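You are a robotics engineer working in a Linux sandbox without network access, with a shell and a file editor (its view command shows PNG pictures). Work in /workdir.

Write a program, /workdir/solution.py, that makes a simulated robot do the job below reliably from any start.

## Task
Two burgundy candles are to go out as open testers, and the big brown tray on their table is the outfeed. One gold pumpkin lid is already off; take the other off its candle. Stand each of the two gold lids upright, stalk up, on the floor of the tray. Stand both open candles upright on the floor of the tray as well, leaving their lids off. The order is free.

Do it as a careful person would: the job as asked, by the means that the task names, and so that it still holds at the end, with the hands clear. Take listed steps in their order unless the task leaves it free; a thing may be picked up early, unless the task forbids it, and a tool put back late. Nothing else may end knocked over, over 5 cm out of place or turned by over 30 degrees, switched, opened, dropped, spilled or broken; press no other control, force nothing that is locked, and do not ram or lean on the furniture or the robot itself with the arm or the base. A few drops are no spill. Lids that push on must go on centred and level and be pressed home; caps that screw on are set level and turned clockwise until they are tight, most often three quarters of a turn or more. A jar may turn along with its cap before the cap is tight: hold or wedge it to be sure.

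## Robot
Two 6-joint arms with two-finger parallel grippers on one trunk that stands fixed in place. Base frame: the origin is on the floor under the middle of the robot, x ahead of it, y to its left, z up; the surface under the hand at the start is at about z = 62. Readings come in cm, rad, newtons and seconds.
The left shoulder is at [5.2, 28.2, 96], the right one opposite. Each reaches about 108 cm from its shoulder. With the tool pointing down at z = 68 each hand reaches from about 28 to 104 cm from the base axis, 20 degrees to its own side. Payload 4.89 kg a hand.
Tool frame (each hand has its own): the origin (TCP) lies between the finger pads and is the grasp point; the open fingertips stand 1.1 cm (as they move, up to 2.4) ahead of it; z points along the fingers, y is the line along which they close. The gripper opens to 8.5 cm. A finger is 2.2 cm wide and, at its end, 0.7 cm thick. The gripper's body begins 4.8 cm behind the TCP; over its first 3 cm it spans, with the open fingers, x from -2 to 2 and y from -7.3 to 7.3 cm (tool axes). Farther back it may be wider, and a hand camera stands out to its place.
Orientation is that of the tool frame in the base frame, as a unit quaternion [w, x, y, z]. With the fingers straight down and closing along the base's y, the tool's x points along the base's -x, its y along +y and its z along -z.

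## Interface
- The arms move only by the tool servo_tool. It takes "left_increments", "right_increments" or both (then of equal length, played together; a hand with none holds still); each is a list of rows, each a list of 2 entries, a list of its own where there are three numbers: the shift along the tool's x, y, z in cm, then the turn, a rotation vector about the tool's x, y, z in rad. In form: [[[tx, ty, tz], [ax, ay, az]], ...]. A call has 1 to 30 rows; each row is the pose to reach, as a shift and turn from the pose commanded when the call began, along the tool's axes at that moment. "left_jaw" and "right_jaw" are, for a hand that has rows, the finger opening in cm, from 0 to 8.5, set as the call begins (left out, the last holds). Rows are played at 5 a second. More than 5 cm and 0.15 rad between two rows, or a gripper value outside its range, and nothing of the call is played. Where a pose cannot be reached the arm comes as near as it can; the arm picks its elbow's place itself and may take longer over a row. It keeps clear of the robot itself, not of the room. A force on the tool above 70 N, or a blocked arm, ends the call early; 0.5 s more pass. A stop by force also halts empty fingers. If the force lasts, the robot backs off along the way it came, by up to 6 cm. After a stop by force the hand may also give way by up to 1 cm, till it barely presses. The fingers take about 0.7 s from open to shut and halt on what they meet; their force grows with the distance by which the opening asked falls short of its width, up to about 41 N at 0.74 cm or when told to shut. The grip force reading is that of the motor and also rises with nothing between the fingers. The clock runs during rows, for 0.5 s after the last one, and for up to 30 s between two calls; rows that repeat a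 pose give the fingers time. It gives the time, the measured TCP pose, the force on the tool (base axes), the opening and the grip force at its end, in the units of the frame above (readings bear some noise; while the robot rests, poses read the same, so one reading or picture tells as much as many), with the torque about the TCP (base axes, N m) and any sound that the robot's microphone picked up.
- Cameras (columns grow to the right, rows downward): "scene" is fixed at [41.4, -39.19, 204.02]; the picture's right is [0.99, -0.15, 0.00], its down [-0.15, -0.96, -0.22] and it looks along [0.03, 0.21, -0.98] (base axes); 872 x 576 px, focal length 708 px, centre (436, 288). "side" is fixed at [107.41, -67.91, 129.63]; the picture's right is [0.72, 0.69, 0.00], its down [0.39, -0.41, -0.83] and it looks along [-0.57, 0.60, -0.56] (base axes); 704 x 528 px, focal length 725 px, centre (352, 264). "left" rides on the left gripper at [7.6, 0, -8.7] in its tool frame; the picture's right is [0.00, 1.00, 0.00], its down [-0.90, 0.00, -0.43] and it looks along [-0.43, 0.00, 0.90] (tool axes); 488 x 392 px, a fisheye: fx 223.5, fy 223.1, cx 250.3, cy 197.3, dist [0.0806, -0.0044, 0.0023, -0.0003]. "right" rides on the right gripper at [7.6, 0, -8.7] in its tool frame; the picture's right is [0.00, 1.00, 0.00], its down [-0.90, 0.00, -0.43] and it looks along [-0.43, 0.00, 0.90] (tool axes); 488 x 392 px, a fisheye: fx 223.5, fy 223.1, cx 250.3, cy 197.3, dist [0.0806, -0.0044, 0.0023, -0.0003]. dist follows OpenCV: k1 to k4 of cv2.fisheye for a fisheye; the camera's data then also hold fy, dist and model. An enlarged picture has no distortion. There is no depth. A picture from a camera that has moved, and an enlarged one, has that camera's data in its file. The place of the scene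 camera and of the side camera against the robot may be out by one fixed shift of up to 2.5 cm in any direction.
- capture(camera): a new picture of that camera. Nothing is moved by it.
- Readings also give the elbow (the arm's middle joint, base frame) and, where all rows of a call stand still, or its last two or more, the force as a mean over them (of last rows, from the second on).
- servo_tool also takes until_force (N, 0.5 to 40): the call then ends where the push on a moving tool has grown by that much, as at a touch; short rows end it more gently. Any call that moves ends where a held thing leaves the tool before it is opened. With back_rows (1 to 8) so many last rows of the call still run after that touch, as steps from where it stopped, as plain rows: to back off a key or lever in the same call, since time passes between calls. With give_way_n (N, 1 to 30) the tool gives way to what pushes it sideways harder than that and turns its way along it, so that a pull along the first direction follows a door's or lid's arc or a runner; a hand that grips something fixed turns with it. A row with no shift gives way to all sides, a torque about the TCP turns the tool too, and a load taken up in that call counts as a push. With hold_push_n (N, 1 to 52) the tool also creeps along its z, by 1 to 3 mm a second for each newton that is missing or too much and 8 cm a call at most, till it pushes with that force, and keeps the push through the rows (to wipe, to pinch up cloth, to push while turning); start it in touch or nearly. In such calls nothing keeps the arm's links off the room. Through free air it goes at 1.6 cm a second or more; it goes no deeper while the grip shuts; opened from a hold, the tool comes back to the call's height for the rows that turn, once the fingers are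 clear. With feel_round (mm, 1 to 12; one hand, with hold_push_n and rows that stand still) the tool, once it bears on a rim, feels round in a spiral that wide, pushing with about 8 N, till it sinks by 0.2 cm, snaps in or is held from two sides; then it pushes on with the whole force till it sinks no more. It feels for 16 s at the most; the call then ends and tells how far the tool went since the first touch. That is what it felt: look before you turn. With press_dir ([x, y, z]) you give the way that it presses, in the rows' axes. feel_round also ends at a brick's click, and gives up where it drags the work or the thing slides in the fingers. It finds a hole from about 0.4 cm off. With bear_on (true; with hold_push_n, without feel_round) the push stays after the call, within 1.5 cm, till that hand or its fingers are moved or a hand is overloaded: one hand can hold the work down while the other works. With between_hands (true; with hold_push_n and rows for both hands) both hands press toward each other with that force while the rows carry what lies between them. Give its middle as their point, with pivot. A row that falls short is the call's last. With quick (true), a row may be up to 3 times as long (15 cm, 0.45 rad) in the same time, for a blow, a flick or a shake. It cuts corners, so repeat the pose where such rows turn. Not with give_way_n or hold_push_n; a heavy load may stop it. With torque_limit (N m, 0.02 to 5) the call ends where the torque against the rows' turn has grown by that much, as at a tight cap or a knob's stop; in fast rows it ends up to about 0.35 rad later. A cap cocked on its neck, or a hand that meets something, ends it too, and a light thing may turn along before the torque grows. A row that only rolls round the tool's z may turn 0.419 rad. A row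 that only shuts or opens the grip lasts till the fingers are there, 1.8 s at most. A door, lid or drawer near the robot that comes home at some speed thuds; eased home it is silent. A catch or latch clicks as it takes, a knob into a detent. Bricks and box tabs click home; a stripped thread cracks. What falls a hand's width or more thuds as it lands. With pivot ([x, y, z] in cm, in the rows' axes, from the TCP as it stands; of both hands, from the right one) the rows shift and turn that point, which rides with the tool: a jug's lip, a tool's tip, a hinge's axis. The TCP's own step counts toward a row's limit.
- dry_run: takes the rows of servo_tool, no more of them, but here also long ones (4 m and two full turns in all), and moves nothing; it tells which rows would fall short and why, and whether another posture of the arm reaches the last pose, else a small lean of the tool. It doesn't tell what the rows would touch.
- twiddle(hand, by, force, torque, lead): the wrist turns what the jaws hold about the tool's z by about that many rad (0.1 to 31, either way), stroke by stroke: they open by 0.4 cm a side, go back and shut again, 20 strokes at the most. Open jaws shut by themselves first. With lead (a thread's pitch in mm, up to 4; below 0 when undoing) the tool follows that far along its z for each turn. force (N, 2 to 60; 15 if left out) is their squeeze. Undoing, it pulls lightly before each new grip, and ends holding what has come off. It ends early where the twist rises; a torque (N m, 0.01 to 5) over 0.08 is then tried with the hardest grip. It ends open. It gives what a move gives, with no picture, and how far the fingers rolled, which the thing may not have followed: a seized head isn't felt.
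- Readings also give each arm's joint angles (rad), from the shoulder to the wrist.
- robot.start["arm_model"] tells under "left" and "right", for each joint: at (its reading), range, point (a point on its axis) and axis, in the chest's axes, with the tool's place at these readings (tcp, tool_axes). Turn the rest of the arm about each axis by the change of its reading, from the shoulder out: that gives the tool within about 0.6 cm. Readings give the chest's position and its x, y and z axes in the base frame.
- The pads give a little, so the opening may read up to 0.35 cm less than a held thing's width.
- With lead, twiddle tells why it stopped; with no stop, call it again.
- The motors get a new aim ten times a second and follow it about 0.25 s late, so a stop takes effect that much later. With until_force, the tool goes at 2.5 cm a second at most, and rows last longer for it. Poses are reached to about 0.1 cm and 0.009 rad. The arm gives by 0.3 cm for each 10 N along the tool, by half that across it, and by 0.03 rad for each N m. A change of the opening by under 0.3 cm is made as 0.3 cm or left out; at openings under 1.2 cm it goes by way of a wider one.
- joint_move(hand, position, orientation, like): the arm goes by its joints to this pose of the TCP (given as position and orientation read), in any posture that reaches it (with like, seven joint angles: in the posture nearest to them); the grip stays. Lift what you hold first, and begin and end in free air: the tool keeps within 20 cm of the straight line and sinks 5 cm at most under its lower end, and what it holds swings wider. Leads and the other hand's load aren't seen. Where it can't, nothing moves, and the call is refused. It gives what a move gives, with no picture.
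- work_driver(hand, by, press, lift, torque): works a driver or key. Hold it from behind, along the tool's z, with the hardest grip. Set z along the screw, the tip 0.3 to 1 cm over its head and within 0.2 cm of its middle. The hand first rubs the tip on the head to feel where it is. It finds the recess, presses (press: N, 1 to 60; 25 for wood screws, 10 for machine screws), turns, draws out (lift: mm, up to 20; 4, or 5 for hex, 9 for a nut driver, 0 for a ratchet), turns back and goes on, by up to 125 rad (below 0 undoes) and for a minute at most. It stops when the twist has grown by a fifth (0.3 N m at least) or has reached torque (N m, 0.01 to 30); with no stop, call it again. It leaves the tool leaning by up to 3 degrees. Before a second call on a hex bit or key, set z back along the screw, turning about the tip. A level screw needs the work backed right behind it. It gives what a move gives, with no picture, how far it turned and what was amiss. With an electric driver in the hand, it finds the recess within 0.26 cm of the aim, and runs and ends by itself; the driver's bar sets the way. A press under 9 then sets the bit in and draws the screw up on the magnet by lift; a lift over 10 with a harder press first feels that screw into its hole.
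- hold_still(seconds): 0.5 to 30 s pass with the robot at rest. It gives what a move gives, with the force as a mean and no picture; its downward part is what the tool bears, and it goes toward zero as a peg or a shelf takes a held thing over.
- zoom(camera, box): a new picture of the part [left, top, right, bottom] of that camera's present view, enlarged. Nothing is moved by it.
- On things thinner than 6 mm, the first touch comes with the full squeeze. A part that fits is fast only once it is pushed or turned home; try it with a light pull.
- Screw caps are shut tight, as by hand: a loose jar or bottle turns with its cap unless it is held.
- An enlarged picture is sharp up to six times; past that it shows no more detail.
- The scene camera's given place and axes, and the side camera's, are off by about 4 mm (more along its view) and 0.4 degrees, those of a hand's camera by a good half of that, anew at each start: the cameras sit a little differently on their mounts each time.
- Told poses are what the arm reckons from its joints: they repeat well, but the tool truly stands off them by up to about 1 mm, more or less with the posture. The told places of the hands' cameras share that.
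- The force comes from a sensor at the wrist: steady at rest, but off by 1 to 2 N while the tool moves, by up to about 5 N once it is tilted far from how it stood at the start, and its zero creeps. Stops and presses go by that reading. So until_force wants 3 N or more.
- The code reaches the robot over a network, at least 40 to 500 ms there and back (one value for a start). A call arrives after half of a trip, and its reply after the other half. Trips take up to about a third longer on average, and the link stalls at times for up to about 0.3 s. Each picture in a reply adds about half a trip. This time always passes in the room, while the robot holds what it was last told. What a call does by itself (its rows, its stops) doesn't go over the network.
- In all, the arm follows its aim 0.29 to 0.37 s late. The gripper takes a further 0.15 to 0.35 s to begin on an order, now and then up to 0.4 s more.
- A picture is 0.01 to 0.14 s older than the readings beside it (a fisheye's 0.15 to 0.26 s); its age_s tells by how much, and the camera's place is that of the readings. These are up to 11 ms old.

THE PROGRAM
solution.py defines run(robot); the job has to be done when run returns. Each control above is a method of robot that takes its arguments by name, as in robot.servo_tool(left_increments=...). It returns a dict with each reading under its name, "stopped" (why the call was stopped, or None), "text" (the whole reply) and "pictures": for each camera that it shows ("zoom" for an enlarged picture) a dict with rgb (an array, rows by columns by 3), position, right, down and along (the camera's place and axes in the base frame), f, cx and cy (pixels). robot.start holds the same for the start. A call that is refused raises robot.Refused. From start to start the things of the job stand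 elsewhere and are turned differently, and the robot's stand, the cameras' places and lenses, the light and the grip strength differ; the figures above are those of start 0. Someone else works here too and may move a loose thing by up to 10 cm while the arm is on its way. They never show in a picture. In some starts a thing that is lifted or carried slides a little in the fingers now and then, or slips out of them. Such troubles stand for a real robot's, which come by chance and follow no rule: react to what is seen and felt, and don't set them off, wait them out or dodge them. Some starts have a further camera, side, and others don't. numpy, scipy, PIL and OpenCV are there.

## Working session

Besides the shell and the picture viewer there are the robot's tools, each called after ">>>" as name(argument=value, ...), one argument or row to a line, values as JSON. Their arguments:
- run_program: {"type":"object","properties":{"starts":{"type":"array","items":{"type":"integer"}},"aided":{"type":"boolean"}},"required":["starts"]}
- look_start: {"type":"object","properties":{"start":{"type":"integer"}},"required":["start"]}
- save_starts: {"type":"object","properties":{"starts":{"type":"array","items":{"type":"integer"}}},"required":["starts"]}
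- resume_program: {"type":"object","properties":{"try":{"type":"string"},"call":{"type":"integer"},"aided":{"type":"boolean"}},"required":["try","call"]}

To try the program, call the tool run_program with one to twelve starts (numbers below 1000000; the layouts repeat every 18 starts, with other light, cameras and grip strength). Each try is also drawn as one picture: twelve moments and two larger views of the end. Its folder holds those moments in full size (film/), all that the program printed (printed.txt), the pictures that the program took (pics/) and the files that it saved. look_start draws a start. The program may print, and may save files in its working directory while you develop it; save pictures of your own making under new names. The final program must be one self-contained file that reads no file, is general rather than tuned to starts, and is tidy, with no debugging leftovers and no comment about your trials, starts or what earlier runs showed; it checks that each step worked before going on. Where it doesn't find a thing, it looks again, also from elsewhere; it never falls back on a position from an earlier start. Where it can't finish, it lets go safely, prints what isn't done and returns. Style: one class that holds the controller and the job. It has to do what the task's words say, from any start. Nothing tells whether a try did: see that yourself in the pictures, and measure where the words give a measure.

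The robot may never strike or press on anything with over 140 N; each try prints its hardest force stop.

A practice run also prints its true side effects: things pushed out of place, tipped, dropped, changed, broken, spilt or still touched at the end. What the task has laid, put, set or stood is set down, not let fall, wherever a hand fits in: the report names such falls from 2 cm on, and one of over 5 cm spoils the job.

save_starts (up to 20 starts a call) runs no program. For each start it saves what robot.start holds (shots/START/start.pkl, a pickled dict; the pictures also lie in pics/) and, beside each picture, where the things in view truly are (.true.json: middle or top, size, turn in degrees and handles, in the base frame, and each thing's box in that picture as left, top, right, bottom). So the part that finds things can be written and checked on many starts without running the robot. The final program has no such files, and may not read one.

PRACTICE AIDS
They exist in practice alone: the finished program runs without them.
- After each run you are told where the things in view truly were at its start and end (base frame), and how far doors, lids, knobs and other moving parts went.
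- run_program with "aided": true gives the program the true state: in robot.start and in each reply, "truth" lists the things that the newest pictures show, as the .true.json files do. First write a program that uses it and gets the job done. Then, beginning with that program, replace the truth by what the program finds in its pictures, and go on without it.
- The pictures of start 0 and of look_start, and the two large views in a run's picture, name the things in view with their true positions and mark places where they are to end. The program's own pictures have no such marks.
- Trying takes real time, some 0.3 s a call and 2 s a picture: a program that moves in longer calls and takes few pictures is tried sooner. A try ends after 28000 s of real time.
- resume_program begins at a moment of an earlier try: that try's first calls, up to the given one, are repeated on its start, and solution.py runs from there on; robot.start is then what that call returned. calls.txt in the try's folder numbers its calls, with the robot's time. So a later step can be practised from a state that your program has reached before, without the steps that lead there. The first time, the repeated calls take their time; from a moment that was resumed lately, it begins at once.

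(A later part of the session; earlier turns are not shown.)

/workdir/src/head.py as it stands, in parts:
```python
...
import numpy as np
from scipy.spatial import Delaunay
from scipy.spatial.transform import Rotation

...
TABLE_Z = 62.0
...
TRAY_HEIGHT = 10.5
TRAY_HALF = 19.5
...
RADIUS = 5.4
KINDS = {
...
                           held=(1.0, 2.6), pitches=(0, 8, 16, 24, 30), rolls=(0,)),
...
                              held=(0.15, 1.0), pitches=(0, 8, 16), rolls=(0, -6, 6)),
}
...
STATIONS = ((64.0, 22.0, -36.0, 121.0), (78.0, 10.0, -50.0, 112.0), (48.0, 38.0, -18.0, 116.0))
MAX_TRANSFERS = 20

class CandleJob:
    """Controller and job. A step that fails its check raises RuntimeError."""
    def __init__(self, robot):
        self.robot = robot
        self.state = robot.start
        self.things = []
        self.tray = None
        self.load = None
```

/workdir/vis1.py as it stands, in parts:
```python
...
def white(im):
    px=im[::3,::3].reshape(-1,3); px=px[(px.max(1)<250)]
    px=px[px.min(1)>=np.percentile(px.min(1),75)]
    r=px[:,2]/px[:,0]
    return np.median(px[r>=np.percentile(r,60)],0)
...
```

View /workdir/my/m.png

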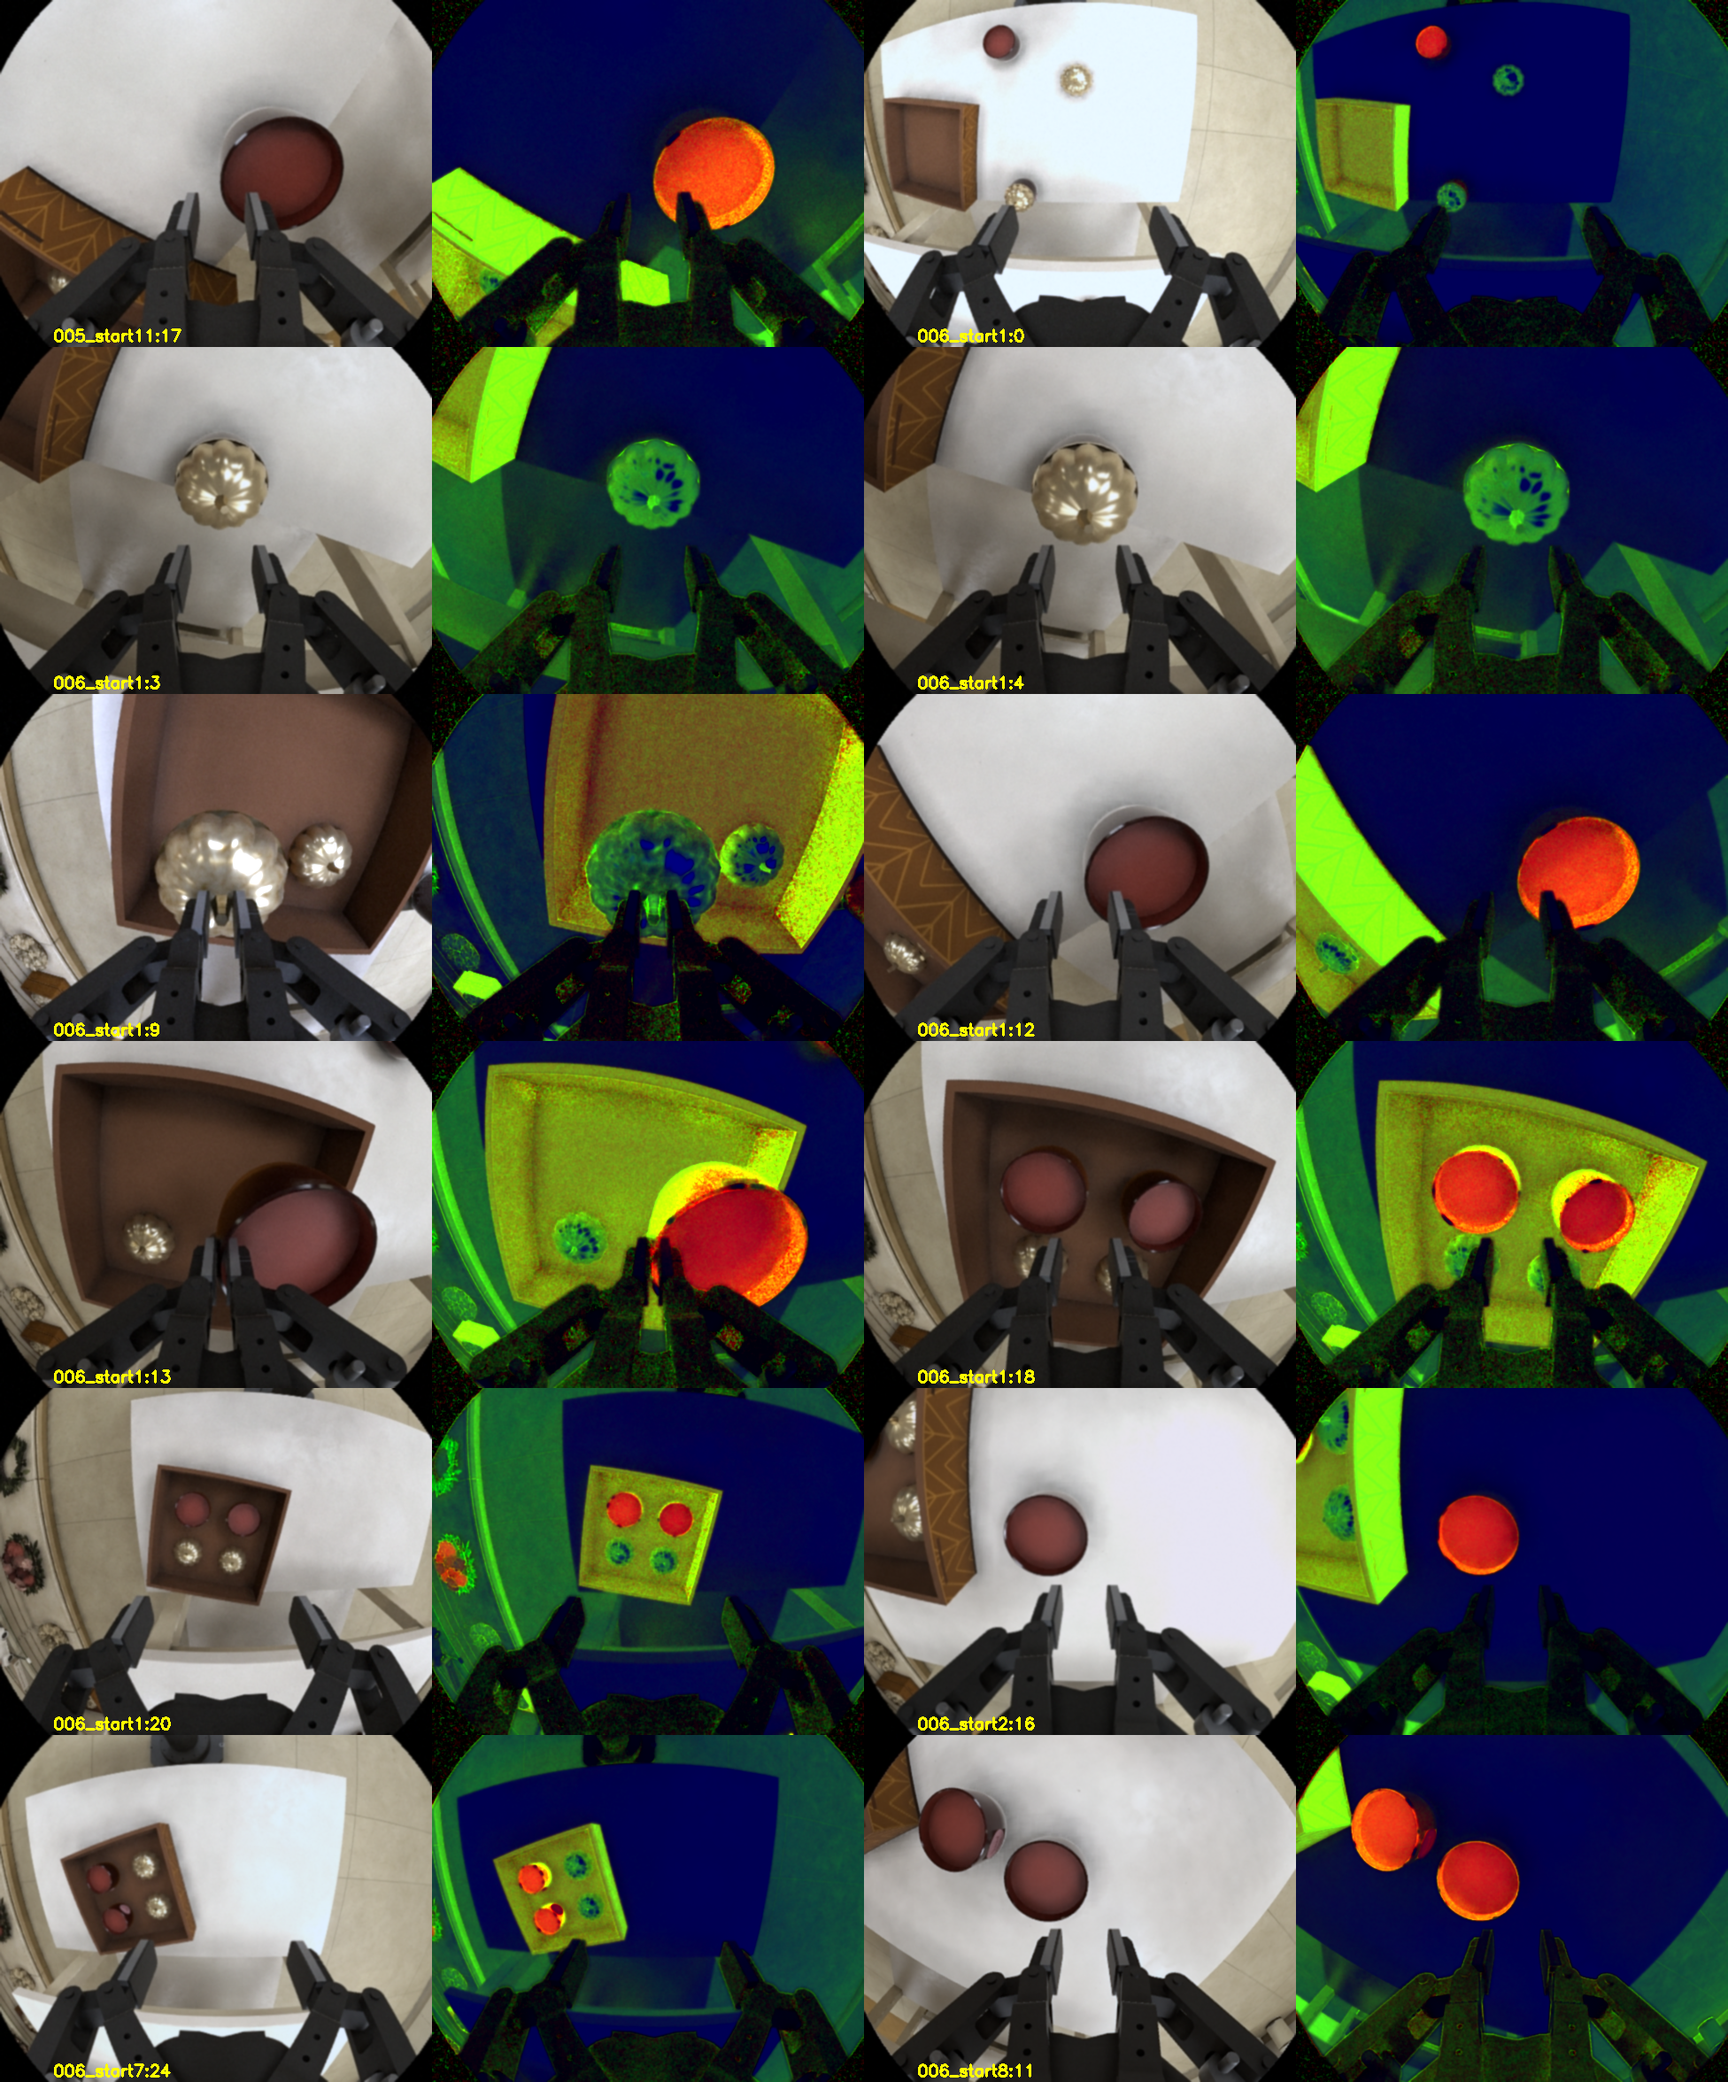

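```bash
cd /workdir; cat > src/vision.py <<'E'
    # ------------------------------------------------------------------ vision

    @staticmethod
    def project(picture, points):
        """Pixel places of points in a picture of a hand's fisheye camera."""
        offsets = points - picture["position"]
        x, y, z = (offsets @ picture[axis] for axis in ("right", "down", "along"))
        off_axis = np.hypot(x, y) + 1e-9
        angle = np.arctan2(off_axis, z)
        scale = angle * (1 + sum(k * angle ** (2 * i + 2) for i, k in enumerate(picture["dist"]))) / off_axis
        return picture["cx"] + picture["f"] * x * scale, picture["cy"] + picture["fy"] * y * scale

    @staticmethod
    def table_colour(rgb):
        """The colour of the white table: the least yellow of the bright, unclipped pixels."""
        pixels = rgb[::3, ::3].reshape(-1, 3)
        pixels = pixels[pixels.max(axis=1) < 250]
        pixels = pixels[pixels.min(axis=1) >= np.percentile(pixels.min(axis=1), 75)]
        blueness = pixels[:, 2] / (pixels[:, 0] + 1.0)
        return np.median(pixels[blueness >= np.percentile(blueness, 60)], axis=0)

    def look(self, hand, rebalance=False):
        """A picture from a hand's camera, with maps (0 to 1) of what each pixel looks like."""
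        picture = dict(self.robot.capture(camera=hand)["pictures"][hand])
        rgb = picture["rgb"].astype(np.float32)
        if rebalance or hand not in self.white:
            self.white[hand] = self.table_colour(rgb)
        rgb = cv2.GaussianBlur(rgb, (0, 0), 0.8) / self.white[hand]
        logs = np.log(rgb + 0.03)
        red, yellow, bright = logs[..., 0] - logs[..., 1], logs[..., 1] - logs[..., 2], rgb.max(axis=2)

        def ramp(values, zero, one):
            return np.clip((values - zero) / (one - zero), 0, 1)

        lit = ramp(bright, 0.04, 0.08)
        picture["candle"] = ramp(red, 0.15, 0.35) * ramp(red - 1.7 * yellow, 0.0, 0.2) * lit
        picture["lid"] = ramp(yellow, 0.04, 0.26) * ramp(red, 0.3, 0.16) * ramp(bright, 0.15, 0.3)
        picture["tray"] = ramp(red, 0.12, 0.28) * lit
        picture["table"] = ramp(np.hypot(red, yellow), 0.12, 0.06) * ramp(bright, 0.45, 0.6)
        shade = logs.mean(axis=2)
        picture["glitter"] = np.abs(shade - cv2.GaussianBlur(shade, (0, 0), 2.0))
        return picture

    def sample(self, picture, name, xy, z):
        """A map's values at points of the room; xy has the shape (rows, columns, 2)."""
        points = np.dstack([xy, np.broadcast_to(z, xy.shape[:2])])
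        u, v = (a.astype(np.float32) for a in self.project(picture, points))
        return cv2.remap(picture[name].astype(np.float32), u, v, cv2.INTER_LINEAR)

    @staticmethod
    def grid(low, high, cell):
        return np.dstack(np.meshgrid(*(np.arange(a, b, cell) for a, b in zip(low, high)), indexing="ij"))

    def outline_scores(self, picture, kind, foot, grid, band):
        """How well a thing's round outline fits at each point of a grid; 1 is a perfect fit."""
        spec = KINDS[kind]
        cell = grid[1, 0, 0] - grid[0, 0, 0]
        reach = np.arange(-int(8.0 / cell), int(8.0 / cell) + 1) * cell
        beyond = np.hypot(*np.meshgrid(reach, reach)) - spec.outline_radius

        def mean_over(plan, weights):
            return cv2.filter2D(plan, -1, weights / weights.sum(), borderType=cv2.BORDER_CONSTANT)

        plan = self.sample(picture, kind, grid, foot + spec.outline_z)
        near = np.maximum(band - np.abs(beyond), 0)
        scores = mean_over(plan, near * (beyond < 0)) - mean_over(plan, near * (beyond > 0))
        middle = 1.0 * (beyond < -1.5)
        if kind == "lid":
            glitter = self.sample(picture, "glitter", grid, foot + spec.outline_z)
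            return scores * np.clip(mean_over(glitter, middle) / 0.03, 0, 1)
        return scores * np.clip(mean_over(plan, middle) / 0.7, 0, 1)

    def find_things(self, pictures, kind, feet, count):
        """The best fitting things of a kind, each standing at one of the heights given."""
        grid = self.grid(*WORKSPACE, 0.5)
        scores = np.array([[self.outline_scores(picture, kind, foot, grid, 1.8) for picture in pictures]
                           for foot in feet])
        scores = (scores.max(axis=1) + np.maximum(scores, 0).mean(axis=1)) / 2
        found = []
        while len(found) < count and scores.max() > SEEN:
            level, row, column = np.unravel_index(scores.argmax(), scores.shape)
            near = np.linalg.norm(grid - grid[row, column], axis=2) < 9.5
            found.append(SimpleNamespace(kind=kind, xy=grid[row, column], foot=feet[level],
                                         fits=scores[:, near].max(axis=1)))
            scores[:, near] = 0
        return found

    def tray_scores(self, picture, trays, band):
        """How well the tray's outline fits in each of some poses (x, y, yaw); 1 is perfect."""
        along = np.linspace(-0.85, 0.85, 12)[:, None] * TRAY_HALF
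        scores = 0.0
        for wall in range(4):
            angle = trays[:, 2:] + wall * np.pi / 2
            normal = np.dstack([np.cos(angle), np.sin(angle)])
            edge = trays[:, None, :2] + TRAY_HALF * normal + along * normal[..., ::-1] * [-1, 1]
            # A wall whose outside faces the camera ends at its foot, any other at its top.
            faces = ((picture["position"][:2] - edge) * normal).sum(axis=2) > 0
            z = np.where(faces, TABLE_Z + 0.5, TABLE_Z + TRAY_HEIGHT)
            for offset in (band / 3, band):
                inside, outside = (self.sample(picture, "tray", edge + way * offset * normal, z) for way in (-1, 1))
                scores = scores + (inside - outside).mean(axis=1) / 8
        return scores

    def fit_tray(self, pictures, guess):
        """The tray's pose near a guess, from coarse to fine, and how well it fits."""
        tray = np.array(guess, float)
        for step, count in ((2.0, 6), (0.7, 3), (0.2, 3)):
            steps = np.arange(-count, count + 1) * step
            trays = tray + np.stack(np.meshgrid(steps, steps, steps / 25), axis=-1).reshape(-1, 3)
            scores = np.mean([self.tray_scores(p, trays, max(1.0, 1.8 * step)) for p in pictures], axis=0)
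            tray = trays[scores.argmax()]
        return tray, scores.max()

    def find_tray(self, pictures):
        grid = self.grid(*WORKSPACE, 1.0)
        best, best_score = None, SEEN
        for picture in pictures:
            brown = self.sample(picture, "tray", grid, TABLE_Z + TRAY_HEIGHT) > 0.5
            _, labels, stats, _ = cv2.connectedComponentsWithStats(brown.astype(np.uint8))
            for label in 1 + np.flatnonzero(stats[1:, cv2.CC_STAT_AREA] > TRAY_HALF ** 2):
                middle, _, angle = cv2.minAreaRect(grid[labels == label].astype(np.float32))
                tray, score = self.fit_tray(pictures, [*middle, np.radians(angle)])
                if score > best_score:
                    best, best_score = tray, score
        return best

    def find_table_spots(self, pictures):
        """Places with bare table all round them, none farther off than a thing has stood."""
        grid = self.grid(*WORKSPACE, 1.0)
        bare = np.min([self.sample(picture, "table", grid, TABLE_Z) for picture in pictures], axis=0) > 0.5
        margin = cv2.distanceTransform(np.pad(bare, 1).astype(np.uint8), cv2.DIST_L2, 5)[1:-1, 1:-1]
        far_x = max([self.tray[0]] + [thing.xy[0] for thing in self.things])
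        return grid[::3, ::3][((margin > RADIUS + 2.5) & (grid[..., 0] < far_x))[::3, ::3]]

    def locate(self, picture, thing):
        """The place near its last one at which a thing fits best in a close picture, and the fit."""
        grid = self.grid(thing.xy - 18.0, thing.xy + 18.0, 0.1)
        scores = self.outline_scores(picture, thing.kind, thing.foot, grid, 0.8)
        scores[np.linalg.norm(grid - thing.xy, axis=2) > 12.0] = 0
        for other in self.things:
            if other is not thing and other.kind == thing.kind:
                scores[np.linalg.norm(grid - other.xy, axis=2) < 7.0] = 0
        return grid[np.unravel_index(scores.argmax(), scores.shape)], scores.max()

E
python3 - <<'E'
s=open('src/head.py').read()
s=s.replace('from scipy.spatial import Delaunay\n','')
s=s.replace('held=(1.0, 2.6), pitches=(0, 8, 16, 24, 30), rolls=(0,)),','held=(1.0, 2.6), pitches=(0, 8, 16, 24, 30), rolls=(0,),\n                           outline_radius=5.05, outline_z=1.0),')
s=s.replace('held=(0.15, 1.0), pitches=(0, 8, 16), rolls=(0, -6, 6)),','held=(0.15, 1.0), pitches=(0, 8, 16), rolls=(0, -6, 6),\n                              outline_radius=5.15, outline_z=7.8),')
s=s.replace('MAX_TRANSFERS = 20','WORKSPACE = ((8.0, -115.0), (118.0, 95.0))\nSEEN = 0.25\nMAX_TRANSFERS = 20')
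s=s.replace('        self.load = None\n','        self.load = None\n        self.white = {}\n')
open('src/head.py','w').write(s)
E
cat > vistest.py <<'E'
import pickle,glob,sys,time
exec(''.join(open(f'src/{n}.py').read() for n in ['head','motion','plan','vision']))
class Fake:
    start={}
    def capture(s,camera): return {'pictures':{camera:s.pic}}
def kind(t): return t['name'].split()[-1]
def close(pat,show=True):
    out=[]
    for f in sorted(glob.glob(pat)):
        R=pickle.load(open(f,'rb')); fk=Fake(); j=CandleJob(fk)
        for i,r in enumerate(R):
            if r['cam']=='scene' or not r.get('truth'): continue
            fk.pic=r['pic']
            if r['tag']=='survey': j.look(r['cam'],True); continue
            if not r['tag'].startswith('sight'): continue
            k=r['tag'].split()[1]; tcp=np.array(r['state'][r['cam']+'_position'])
            ts=[t for t in r['truth'] if kind(t)==k]
            t=min(ts,key=lambda t:np.linalg.norm(np.array(t['centre'][:2])-tcp[:2]))
            th=SimpleNamespace(kind=k,xy=np.array(t['centre'][:2])+[0.53,-0.47],foot=t['foot_top_z'][0])
            j.things=[th]+[SimpleNamespace(kind=k,xy=np.array(o['centre'][:2])) for o in ts if o is not t]
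            p=j.look(r['cam']); xy,sc=j.locate(p,th)
            e=xy-t['centre'][:2]; ax=p['right'][:2]/np.linalg.norm(p['right'][:2]); fw=np.array([ax[1],-ax[0]])
            away=np.array(t['centre'][:2])-p['position'][:2]; tan=np.linalg.norm(away)/(p['position'][2]-th.foot-KINDS[k].outline_z)
            out.append((f.split('/')[1]+':%d'%i,k,round(th.foot,1),tcp[2]-th.foot,e@fw,e@ax,sc,tan,e@away/np.linalg.norm(away)))
    return out
if __name__=='__main__':
    o=close(sys.argv[1])
    np.set_printoptions(precision=2,suppress=True,linewidth=200)
    for k in ['lid','candle']:
        for foot in sorted({a[2] for a in o if a[1]==k}):
            for low in [0,1]:
                v=np.array([a[4:] for a in o if a[1]==k and a[2]==foot and (a[3]<13.6)==low])
                if len(v): print(k,foot,'low' if low else 'high',len(v),'mean',v.mean(0),'sd',v.std(0)[:3],'min',v.min(0)[:3],'max',v.max(0)[:3])
    for a in o:
        if np.hypot(a[4],a[5])>0.65 or a[6]<0.45: print(a[:3],np.array(a[3:]))
E
time python3 vistest.py 'runs/00[56]*/rec.pkl'
```

```text
lid 62.0 high 13 mean [-0.11 -0.13  0.54  0.25 -0.1 ] sd [0.14 0.17 0.02] min [-0.37 -0.51  0.51] max [0.23 0.13 0.57]
lid 62.0 low 13 mean [ 0.11 -0.13  0.52  0.4   0.11] sd [0.14 0.15 0.05] min [-0.06 -0.43  0.42] max [0.43 0.13 0.59]
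lid 62.4 high 26 mean [0.02 0.2  0.37 0.27 0.02] sd [0.23 0.21 0.06] min [-0.47 -0.37  0.23] max [0.53 0.63 0.46]
lid 69.8 high 13 mean [ 0.03 -0.03  0.49  0.39  0.03] sd [0.23 0.18 0.07] min [-0.47 -0.47  0.35] max [0.51 0.23 0.59]
lid 69.8 low 13 mean [ 0.24 -0.    0.46  0.46  0.24] sd [0.3  0.17 0.08] min [-0.27 -0.37  0.35] max [0.82 0.23 0.56]
lid 70.0 high 2 mean [-0.42 -0.    0.42  0.48 -0.42] sd [0.35 0.07 0.06] min [-0.77 -0.07  0.37] max [-0.07  0.06  0.48]
lid 70.0 low 2 mean [-0.42  0.01  0.4   0.55 -0.42] sd [0.45 0.08 0.04] min [-0.87 -0.07  0.36] max [0.03 0.09 0.44]
candle 62.0 high 28 mean [-0.14 -0.03  0.73  0.4  -0.15] sd [0.14 0.22 0.1 ] min [-0.47 -0.41  0.51] max [0.13 0.43 0.86]
candle 62.0 low 27 mean [-0.12 -0.07  0.63  0.66 -0.16] sd [0.27 0.32 0.1 ] min [-1.29 -0.97  0.44] max [0.23 0.53 0.77]
candle 62.4 high 24 mean [-0.12 -0.04  0.69  0.41 -0.13] sd [0.14 0.2  0.07] min [-0.47 -0.5   0.56] max [0.17 0.36 0.8 ]
('005_start0:6', 'lid', 62.4) [21.66 -0.07  0.63  0.44  0.26 -0.08]
('005_start0:10', 'lid', 62.4) [21.69  0.13  0.33  0.33  0.26  0.13]
('005_start11:3', 'lid', 69.8) [14.13  0.23 -0.01  0.35  0.52  0.23]
('005_start11:4', 'lid', 69.8) [11.44  0.54  0.04  0.35  0.6   0.54]
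('005_start11:8', 'lid', 70.0) [13.83 -0.77  0.06  0.37  0.53 -0.77]
('005_start11:9', 'lid', 70.0) [11.36 -0.87  0.09  0.36  0.61 -0.87]
('005_start11:11', 'lid', 62.4) [21.6  -0.47  0.33  0.34  0.37 -0.47]
('005_start11:15', 'lid', 62.4) [21.65 -0.27  0.43  0.37  0.26 -0.27]
('005_start4:3', 'lid', 69.8) [14.15  0.03  0.23  0.44  0.52  0.03]
('005_start4:4', 'lid', 69.8) [11.44  0.43  0.23  0.39  0.6   0.43]
('005_start4:6', 'lid', 62.4) [21.61 -0.37  0.22  0.24  0.37 -0.37]
('005_start4:10', 'lid', 62.4) [21.61 -0.07  0.13  0.34  0.26 -0.07]
('005_start4:12', 'candle', 62.0) [13.13 -1.29 -0.97  0.49  0.79 -1.29]
('006_start1:3', 'lid', 69.8) [14.23  0.51 -0.15  0.4   0.43  0.51]
('006_start1:4', 'lid', 69.8) [11.26  0.82 -0.17  0.37  0.5   0.82]
('006_start1:6', 'lid', 62.4) [21.57  0.13  0.23  0.42  0.32  0.13]
('006_start1:8', 'lid', 62.0) [11.06  0.43 -0.17  0.42  0.41  0.43]
('006_start1:10', 'lid', 62.4) [21.57  0.23  0.23  0.41  0.26  0.23]
('006_start10:6', 'lid', 62.4) [21.54  0.43  0.33  0.33  0.26  0.43]
('006_start10:10', 'lid', 62.4) [21.61  0.13  0.23  0.4   0.27  0.13]
('006_start12:3', 'lid', 69.8) [14.04  0.26 -0.13  0.41  0.43  0.26]
('006_start12:4', 'lid', 69.8) [11.24  0.53  0.02  0.37  0.5   0.53]
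('006_start12:6', 'lid', 62.4) [21.62  0.13  0.03  0.35  0.32  0.13]
('006_start12:10', 'lid', 62.4) [21.63  0.03  0.23  0.36  0.26  0.03]
('006_start2:4', 'lid', 69.8) [11.12  0.33 -0.17  0.44  0.4   0.33]
('006_start2:6', 'lid', 62.4) [21.64  0.03 -0.07  0.3   0.26  0.03]
('006_start2:10', 'lid', 62.4) [21.6   0.53  0.23  0.44  0.26  0.53]
('006_start3:6', 'lid', 62.4) [21.57 -0.37  0.33  0.33  0.26 -0.37]
('006_start5:6', 'lid', 62.4) [21.55  0.13  0.03  0.4   0.26  0.13]
('006_start5:10', 'lid', 62.4) [21.61  0.13  0.13  0.4   0.26  0.13]
('006_start6:6', 'lid', 62.4) [21.59 -0.21  0.2   0.23  0.26 -0.21]
('006_start6:10', 'lid', 62.4) [21.54  0.13  0.53  0.33  0.26  0.13]
('006_start6:12', 'candle', 62.0) [12.99  0.03  0.53  0.44  0.66 -0.27]
('006_start7:4', 'lid', 69.8) [11.18  0.43  0.03  0.38  0.5   0.43]
('006_start7:9', 'lid', 70.0) [11.25  0.03 -0.07  0.44  0.49  0.03]
('006_start7:11', 'lid', 62.4) [21.63 -0.07  0.13  0.43  0.31 -0.07]
('006_start7:15', 'lid', 62.4) [21.56  0.13  0.33  0.43  0.26  0.13]
('006_start8:6', 'lid', 62.4) [21.59 -0.07  0.23  0.41  0.26 -0.07]
('006_start8:10', 'lid', 62.4) [21.55  0.03  0.33  0.34  0.25  0.03]
('006_start9:6', 'lid', 62.4) [21.66  0.23 -0.27  0.36  0.26  0.23]
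('006_start9:10', 'lid', 62.4) [21.58 -0.07 -0.37  0.33  0.26 -0.07]
('006_start9:12', 'candle', 62.0) [12.97  0.11 -0.78  0.45  0.66 -0.36]
real	0m7.748s
user	0m7.615s
sys	0m0.312s
```

```bash
cd /workdir && ls && ls runs && wc -l src/* && cat src/head.py src/motion.py
```

```text
data.py
expbase.py
mont.py
my
pics
plantest.py
runs
shots
slides.py
solution.py
src
start0
stats.py
summ.py
tri.py
vis1.py
vistest.py
002_start0
003_start0
004_start5
005_start0
005_start11
005_start4
006_start1
006_start10
006_start12
006_start2
006_start3
006_start5
006_start6
006_start7
006_start8
006_start9
   36 src/aided.py
   33 src/devtail.py
   72 src/head.py
  135 src/job.py
   86 src/motion.py
  171 src/plan.py
  144 src/vision.py
  677 total
"""Stand two open candles and their two pumpkin lids on the floor of the brown tray.

Both hand cameras survey the table. Each thing is then sighted again from close by,
picked (a lid by its stalk, a candle by a pinch on its wall) and lowered into a free
quarter of the tray until it is felt to stand. What no single arm can bring to the tray
is passed on by way of a bare spot of the table. Units: cm, rad, N, in the base frame.
"""
from itertools import permutations
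from types import SimpleNamespace

import cv2
import numpy as np
from scipy.spatial.transform import Rotation

UP = np.array([0.0, 0.0, 1.0])
SIDES = {"left": 1, "right": -1}

# The table and the tray.
TABLE_Z = 62.0
TRAY_FLOOR = 0.4
TRAY_HEIGHT = 10.5
TRAY_HALF = 19.5
TRAY_WALL = 1.5

# The things. pinch_radius and pinch_z place the TCP from the middle of the foot; jaw is
# the opening for the approach and held the range of openings that a good grip gives.
RADIUS = 5.4
KINDS = {
    "lid": SimpleNamespace(height=7.0, pinch_radius=0.0, pinch_z=6.6, jaw=4.0,
                           held=(1.0, 2.6), pitches=(0, 8, 16, 24, 30), rolls=(0,),
                           outline_radius=5.05, outline_z=1.0),
    "candle": SimpleNamespace(height=7.8, pinch_radius=5.1, pinch_z=8.5, jaw=3.0,
                              held=(0.15, 1.0), pitches=(0, 8, 16), rolls=(0, -6, 6),
                              outline_radius=5.15, outline_z=7.8),
}

# The arms: base axis (x, |y|), shoulder height, links, and the limits of easy reach.
ARM_BASE = (6.0, 42.0)
SHOULDER_Z = 96.0
WRIST_OFFSET = 13.4
WRIST_LINK = 10.0
TOOL_LENGTH = 24.2
MAX_STRETCH = 80.3
MIN_RADIUS = 32.0
TRUNK_X = 17.5

# The hand in its tool frame: fingertip reach, and spheres (x, y, z, radius) round it.
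TIP_AHEAD = 2.35
FINGER_HALF = 1.1
HAND_SPHERES = np.array([
    [0, 2.2, 1.3, 1.2], [0, -2.2, 1.3, 1.2], [0, 4.0, -2.8, 1.6], [0, -4.0, -2.8, 1.6],
    [0, 5.7, -7.0, 1.8], [0, -5.7, -7.0, 1.8], [8.2, 0, -9.8, 3.0], [-5.0, 0, -11.0, 3.0]])

TRAVEL_Z = TABLE_Z + 22.0
PARK = ((34.0, 74.0, 105.0), 1.15)
STATIONS = ((64.0, 22.0, -36.0, 121.0), (78.0, 10.0, -50.0, 112.0), (48.0, 38.0, -18.0, 116.0))
WORKSPACE = ((8.0, -115.0), (118.0, 95.0))
SEEN = 0.25
MAX_TRANSFERS = 20


class CandleJob:
    """Controller and job. A step that fails its check raises RuntimeError."""

    def __init__(self, robot):
        self.robot = robot
        self.state = robot.start
        self.things = []
        self.tray = None
        self.load = None
        self.white = {}

    # ------------------------------------------------------------------ motion

    @staticmethod
    def attitude(yaw, pitch=0.0, roll=0.0):
        """Fingers down, turned by yaw; pitch leans the fingertips away from the camera."""
        angles = np.stack(np.broadcast_arrays(yaw, np.pi - pitch, roll), axis=-1)
        return Rotation.from_euler("ZYX", angles)

    @staticmethod
    def arm_base(hand):
        return np.array([ARM_BASE[0], SIDES[hand] * ARM_BASE[1]])

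    def pose(self, hand):
        w, x, y, z = self.state[hand + "_orientation"]
        return np.array(self.state[hand + "_position"], float), Rotation.from_quat([x, y, z, w])

    def path(self, hand, position, rotation, shares):
        """Poses along a straight line that bends outward where it nears the arm's base."""
        start, start_rotation = self.pose(hand)
        base = self.arm_base(hand)
        points = start + np.outer(shares, position - start)
        nearest = min(38.0, np.linalg.norm(start[:2] - base), np.linalg.norm(position[:2] - base))
        radii = np.linalg.norm(points[:, :2] - base, axis=1, keepdims=True)
        points[:, :2] = base + (points[:, :2] - base) * np.maximum(1.0, nearest / radii)
        begin, end = (self.angles_of(r) for r in (start_rotation, rotation))
        return points, self.attitude(*(begin + np.outer(shares, end - begin)).T)

    @staticmethod
    def angles_of(rotation):
        """Yaw, pitch and roll as attitude() takes them."""
        yaw, pitch, roll = (rotation * Rotation.from_euler("y", -np.pi)).as_euler("ZYX")
        return np.array([yaw, -pitch, -roll])

    def play(self, paths, jaw=None, **options):
        """Send poses to the arms; tell whether they were all played."""
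        count = len(next(iter(paths.values()))[0])
        for first in range(0, count, 30):
            call = dict(options)
            for hand, (points, rotations) in paths.items():
                start, start_rotation = self.pose(hand)
                shifts = start_rotation.inv().apply(points[first:first + 30] - start)
                turns = (start_rotation.inv() * rotations[first:first + 30]).as_rotvec()
                call[hand + "_increments"] = np.stack([shifts, turns], axis=1).tolist()
                if jaw is not None:
                    call[hand + "_jaw"] = jaw
            self.state = self.robot.servo_tool(**call)
            if self.state["stopped"]:
                return False
        return True

    def move(self, goals, step=4.0, jaw=None):
        """Ease hands through free air to their goals, {hand: (position, rotation)}."""
        rows = 0.0
        for hand, goal in goals.items():
            points, rotations = self.path(hand, *goal, np.linspace(0, 1, 21))
            rows = max(rows, 20 * np.linalg.norm(np.diff(points, axis=0), axis=1).max() / step,
                       20 * (rotations[:-1].inv() * rotations[1:]).magnitude().max() / 0.125)
        if rows < 0.03 and jaw is None:
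            return
        shares = np.linspace(0, 1, max(3, int(np.ceil(1.5 * rows))) + 1)[1:]
        shares = shares ** 2 * (3 - 2 * shares)
        if not self.play({h: self.path(h, *goal, shares) for h, goal in goals.items()}, jaw):
            raise RuntimeError(f"a move was stopped ({self.state['stopped']})")
        for hand, (position, _) in goals.items():
            if np.linalg.norm(self.pose(hand)[0] - position) > 1.0:
                raise RuntimeError(f"the {hand} hand did not reach its goal")

    def move_to_height(self, hand, z, step=3.0):
        position, rotation = self.pose(hand)
        self.move({hand: (np.append(position[:2], z), rotation)}, step)

    def feel_down(self, hand, position, rotation, step, force=4.0):
        """Creep toward a pose; tell whether the hand was stopped on the way."""
        rows = max(2, int(np.ceil(np.linalg.norm(position - self.pose(hand)[0]) / step)))
        path = self.path(hand, position, rotation, np.linspace(0, 1, rows + 1)[1:])
        return not self.play({hand: path}, until_force=force)

    def set_jaw(self, hand, opening):
        still = [[[0, 0, 0], [0, 0, 0]]] * 4
        self.state = self.robot.servo_tool(**{hand + "_increments": still, hand + "_jaw": opening})

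    def park(self, hand):
        (x, y, z), yaw = PARK
        side = SIDES[hand]
        self.move({hand: (np.array([x, side * y, z]), self.attitude(side * yaw))})
```

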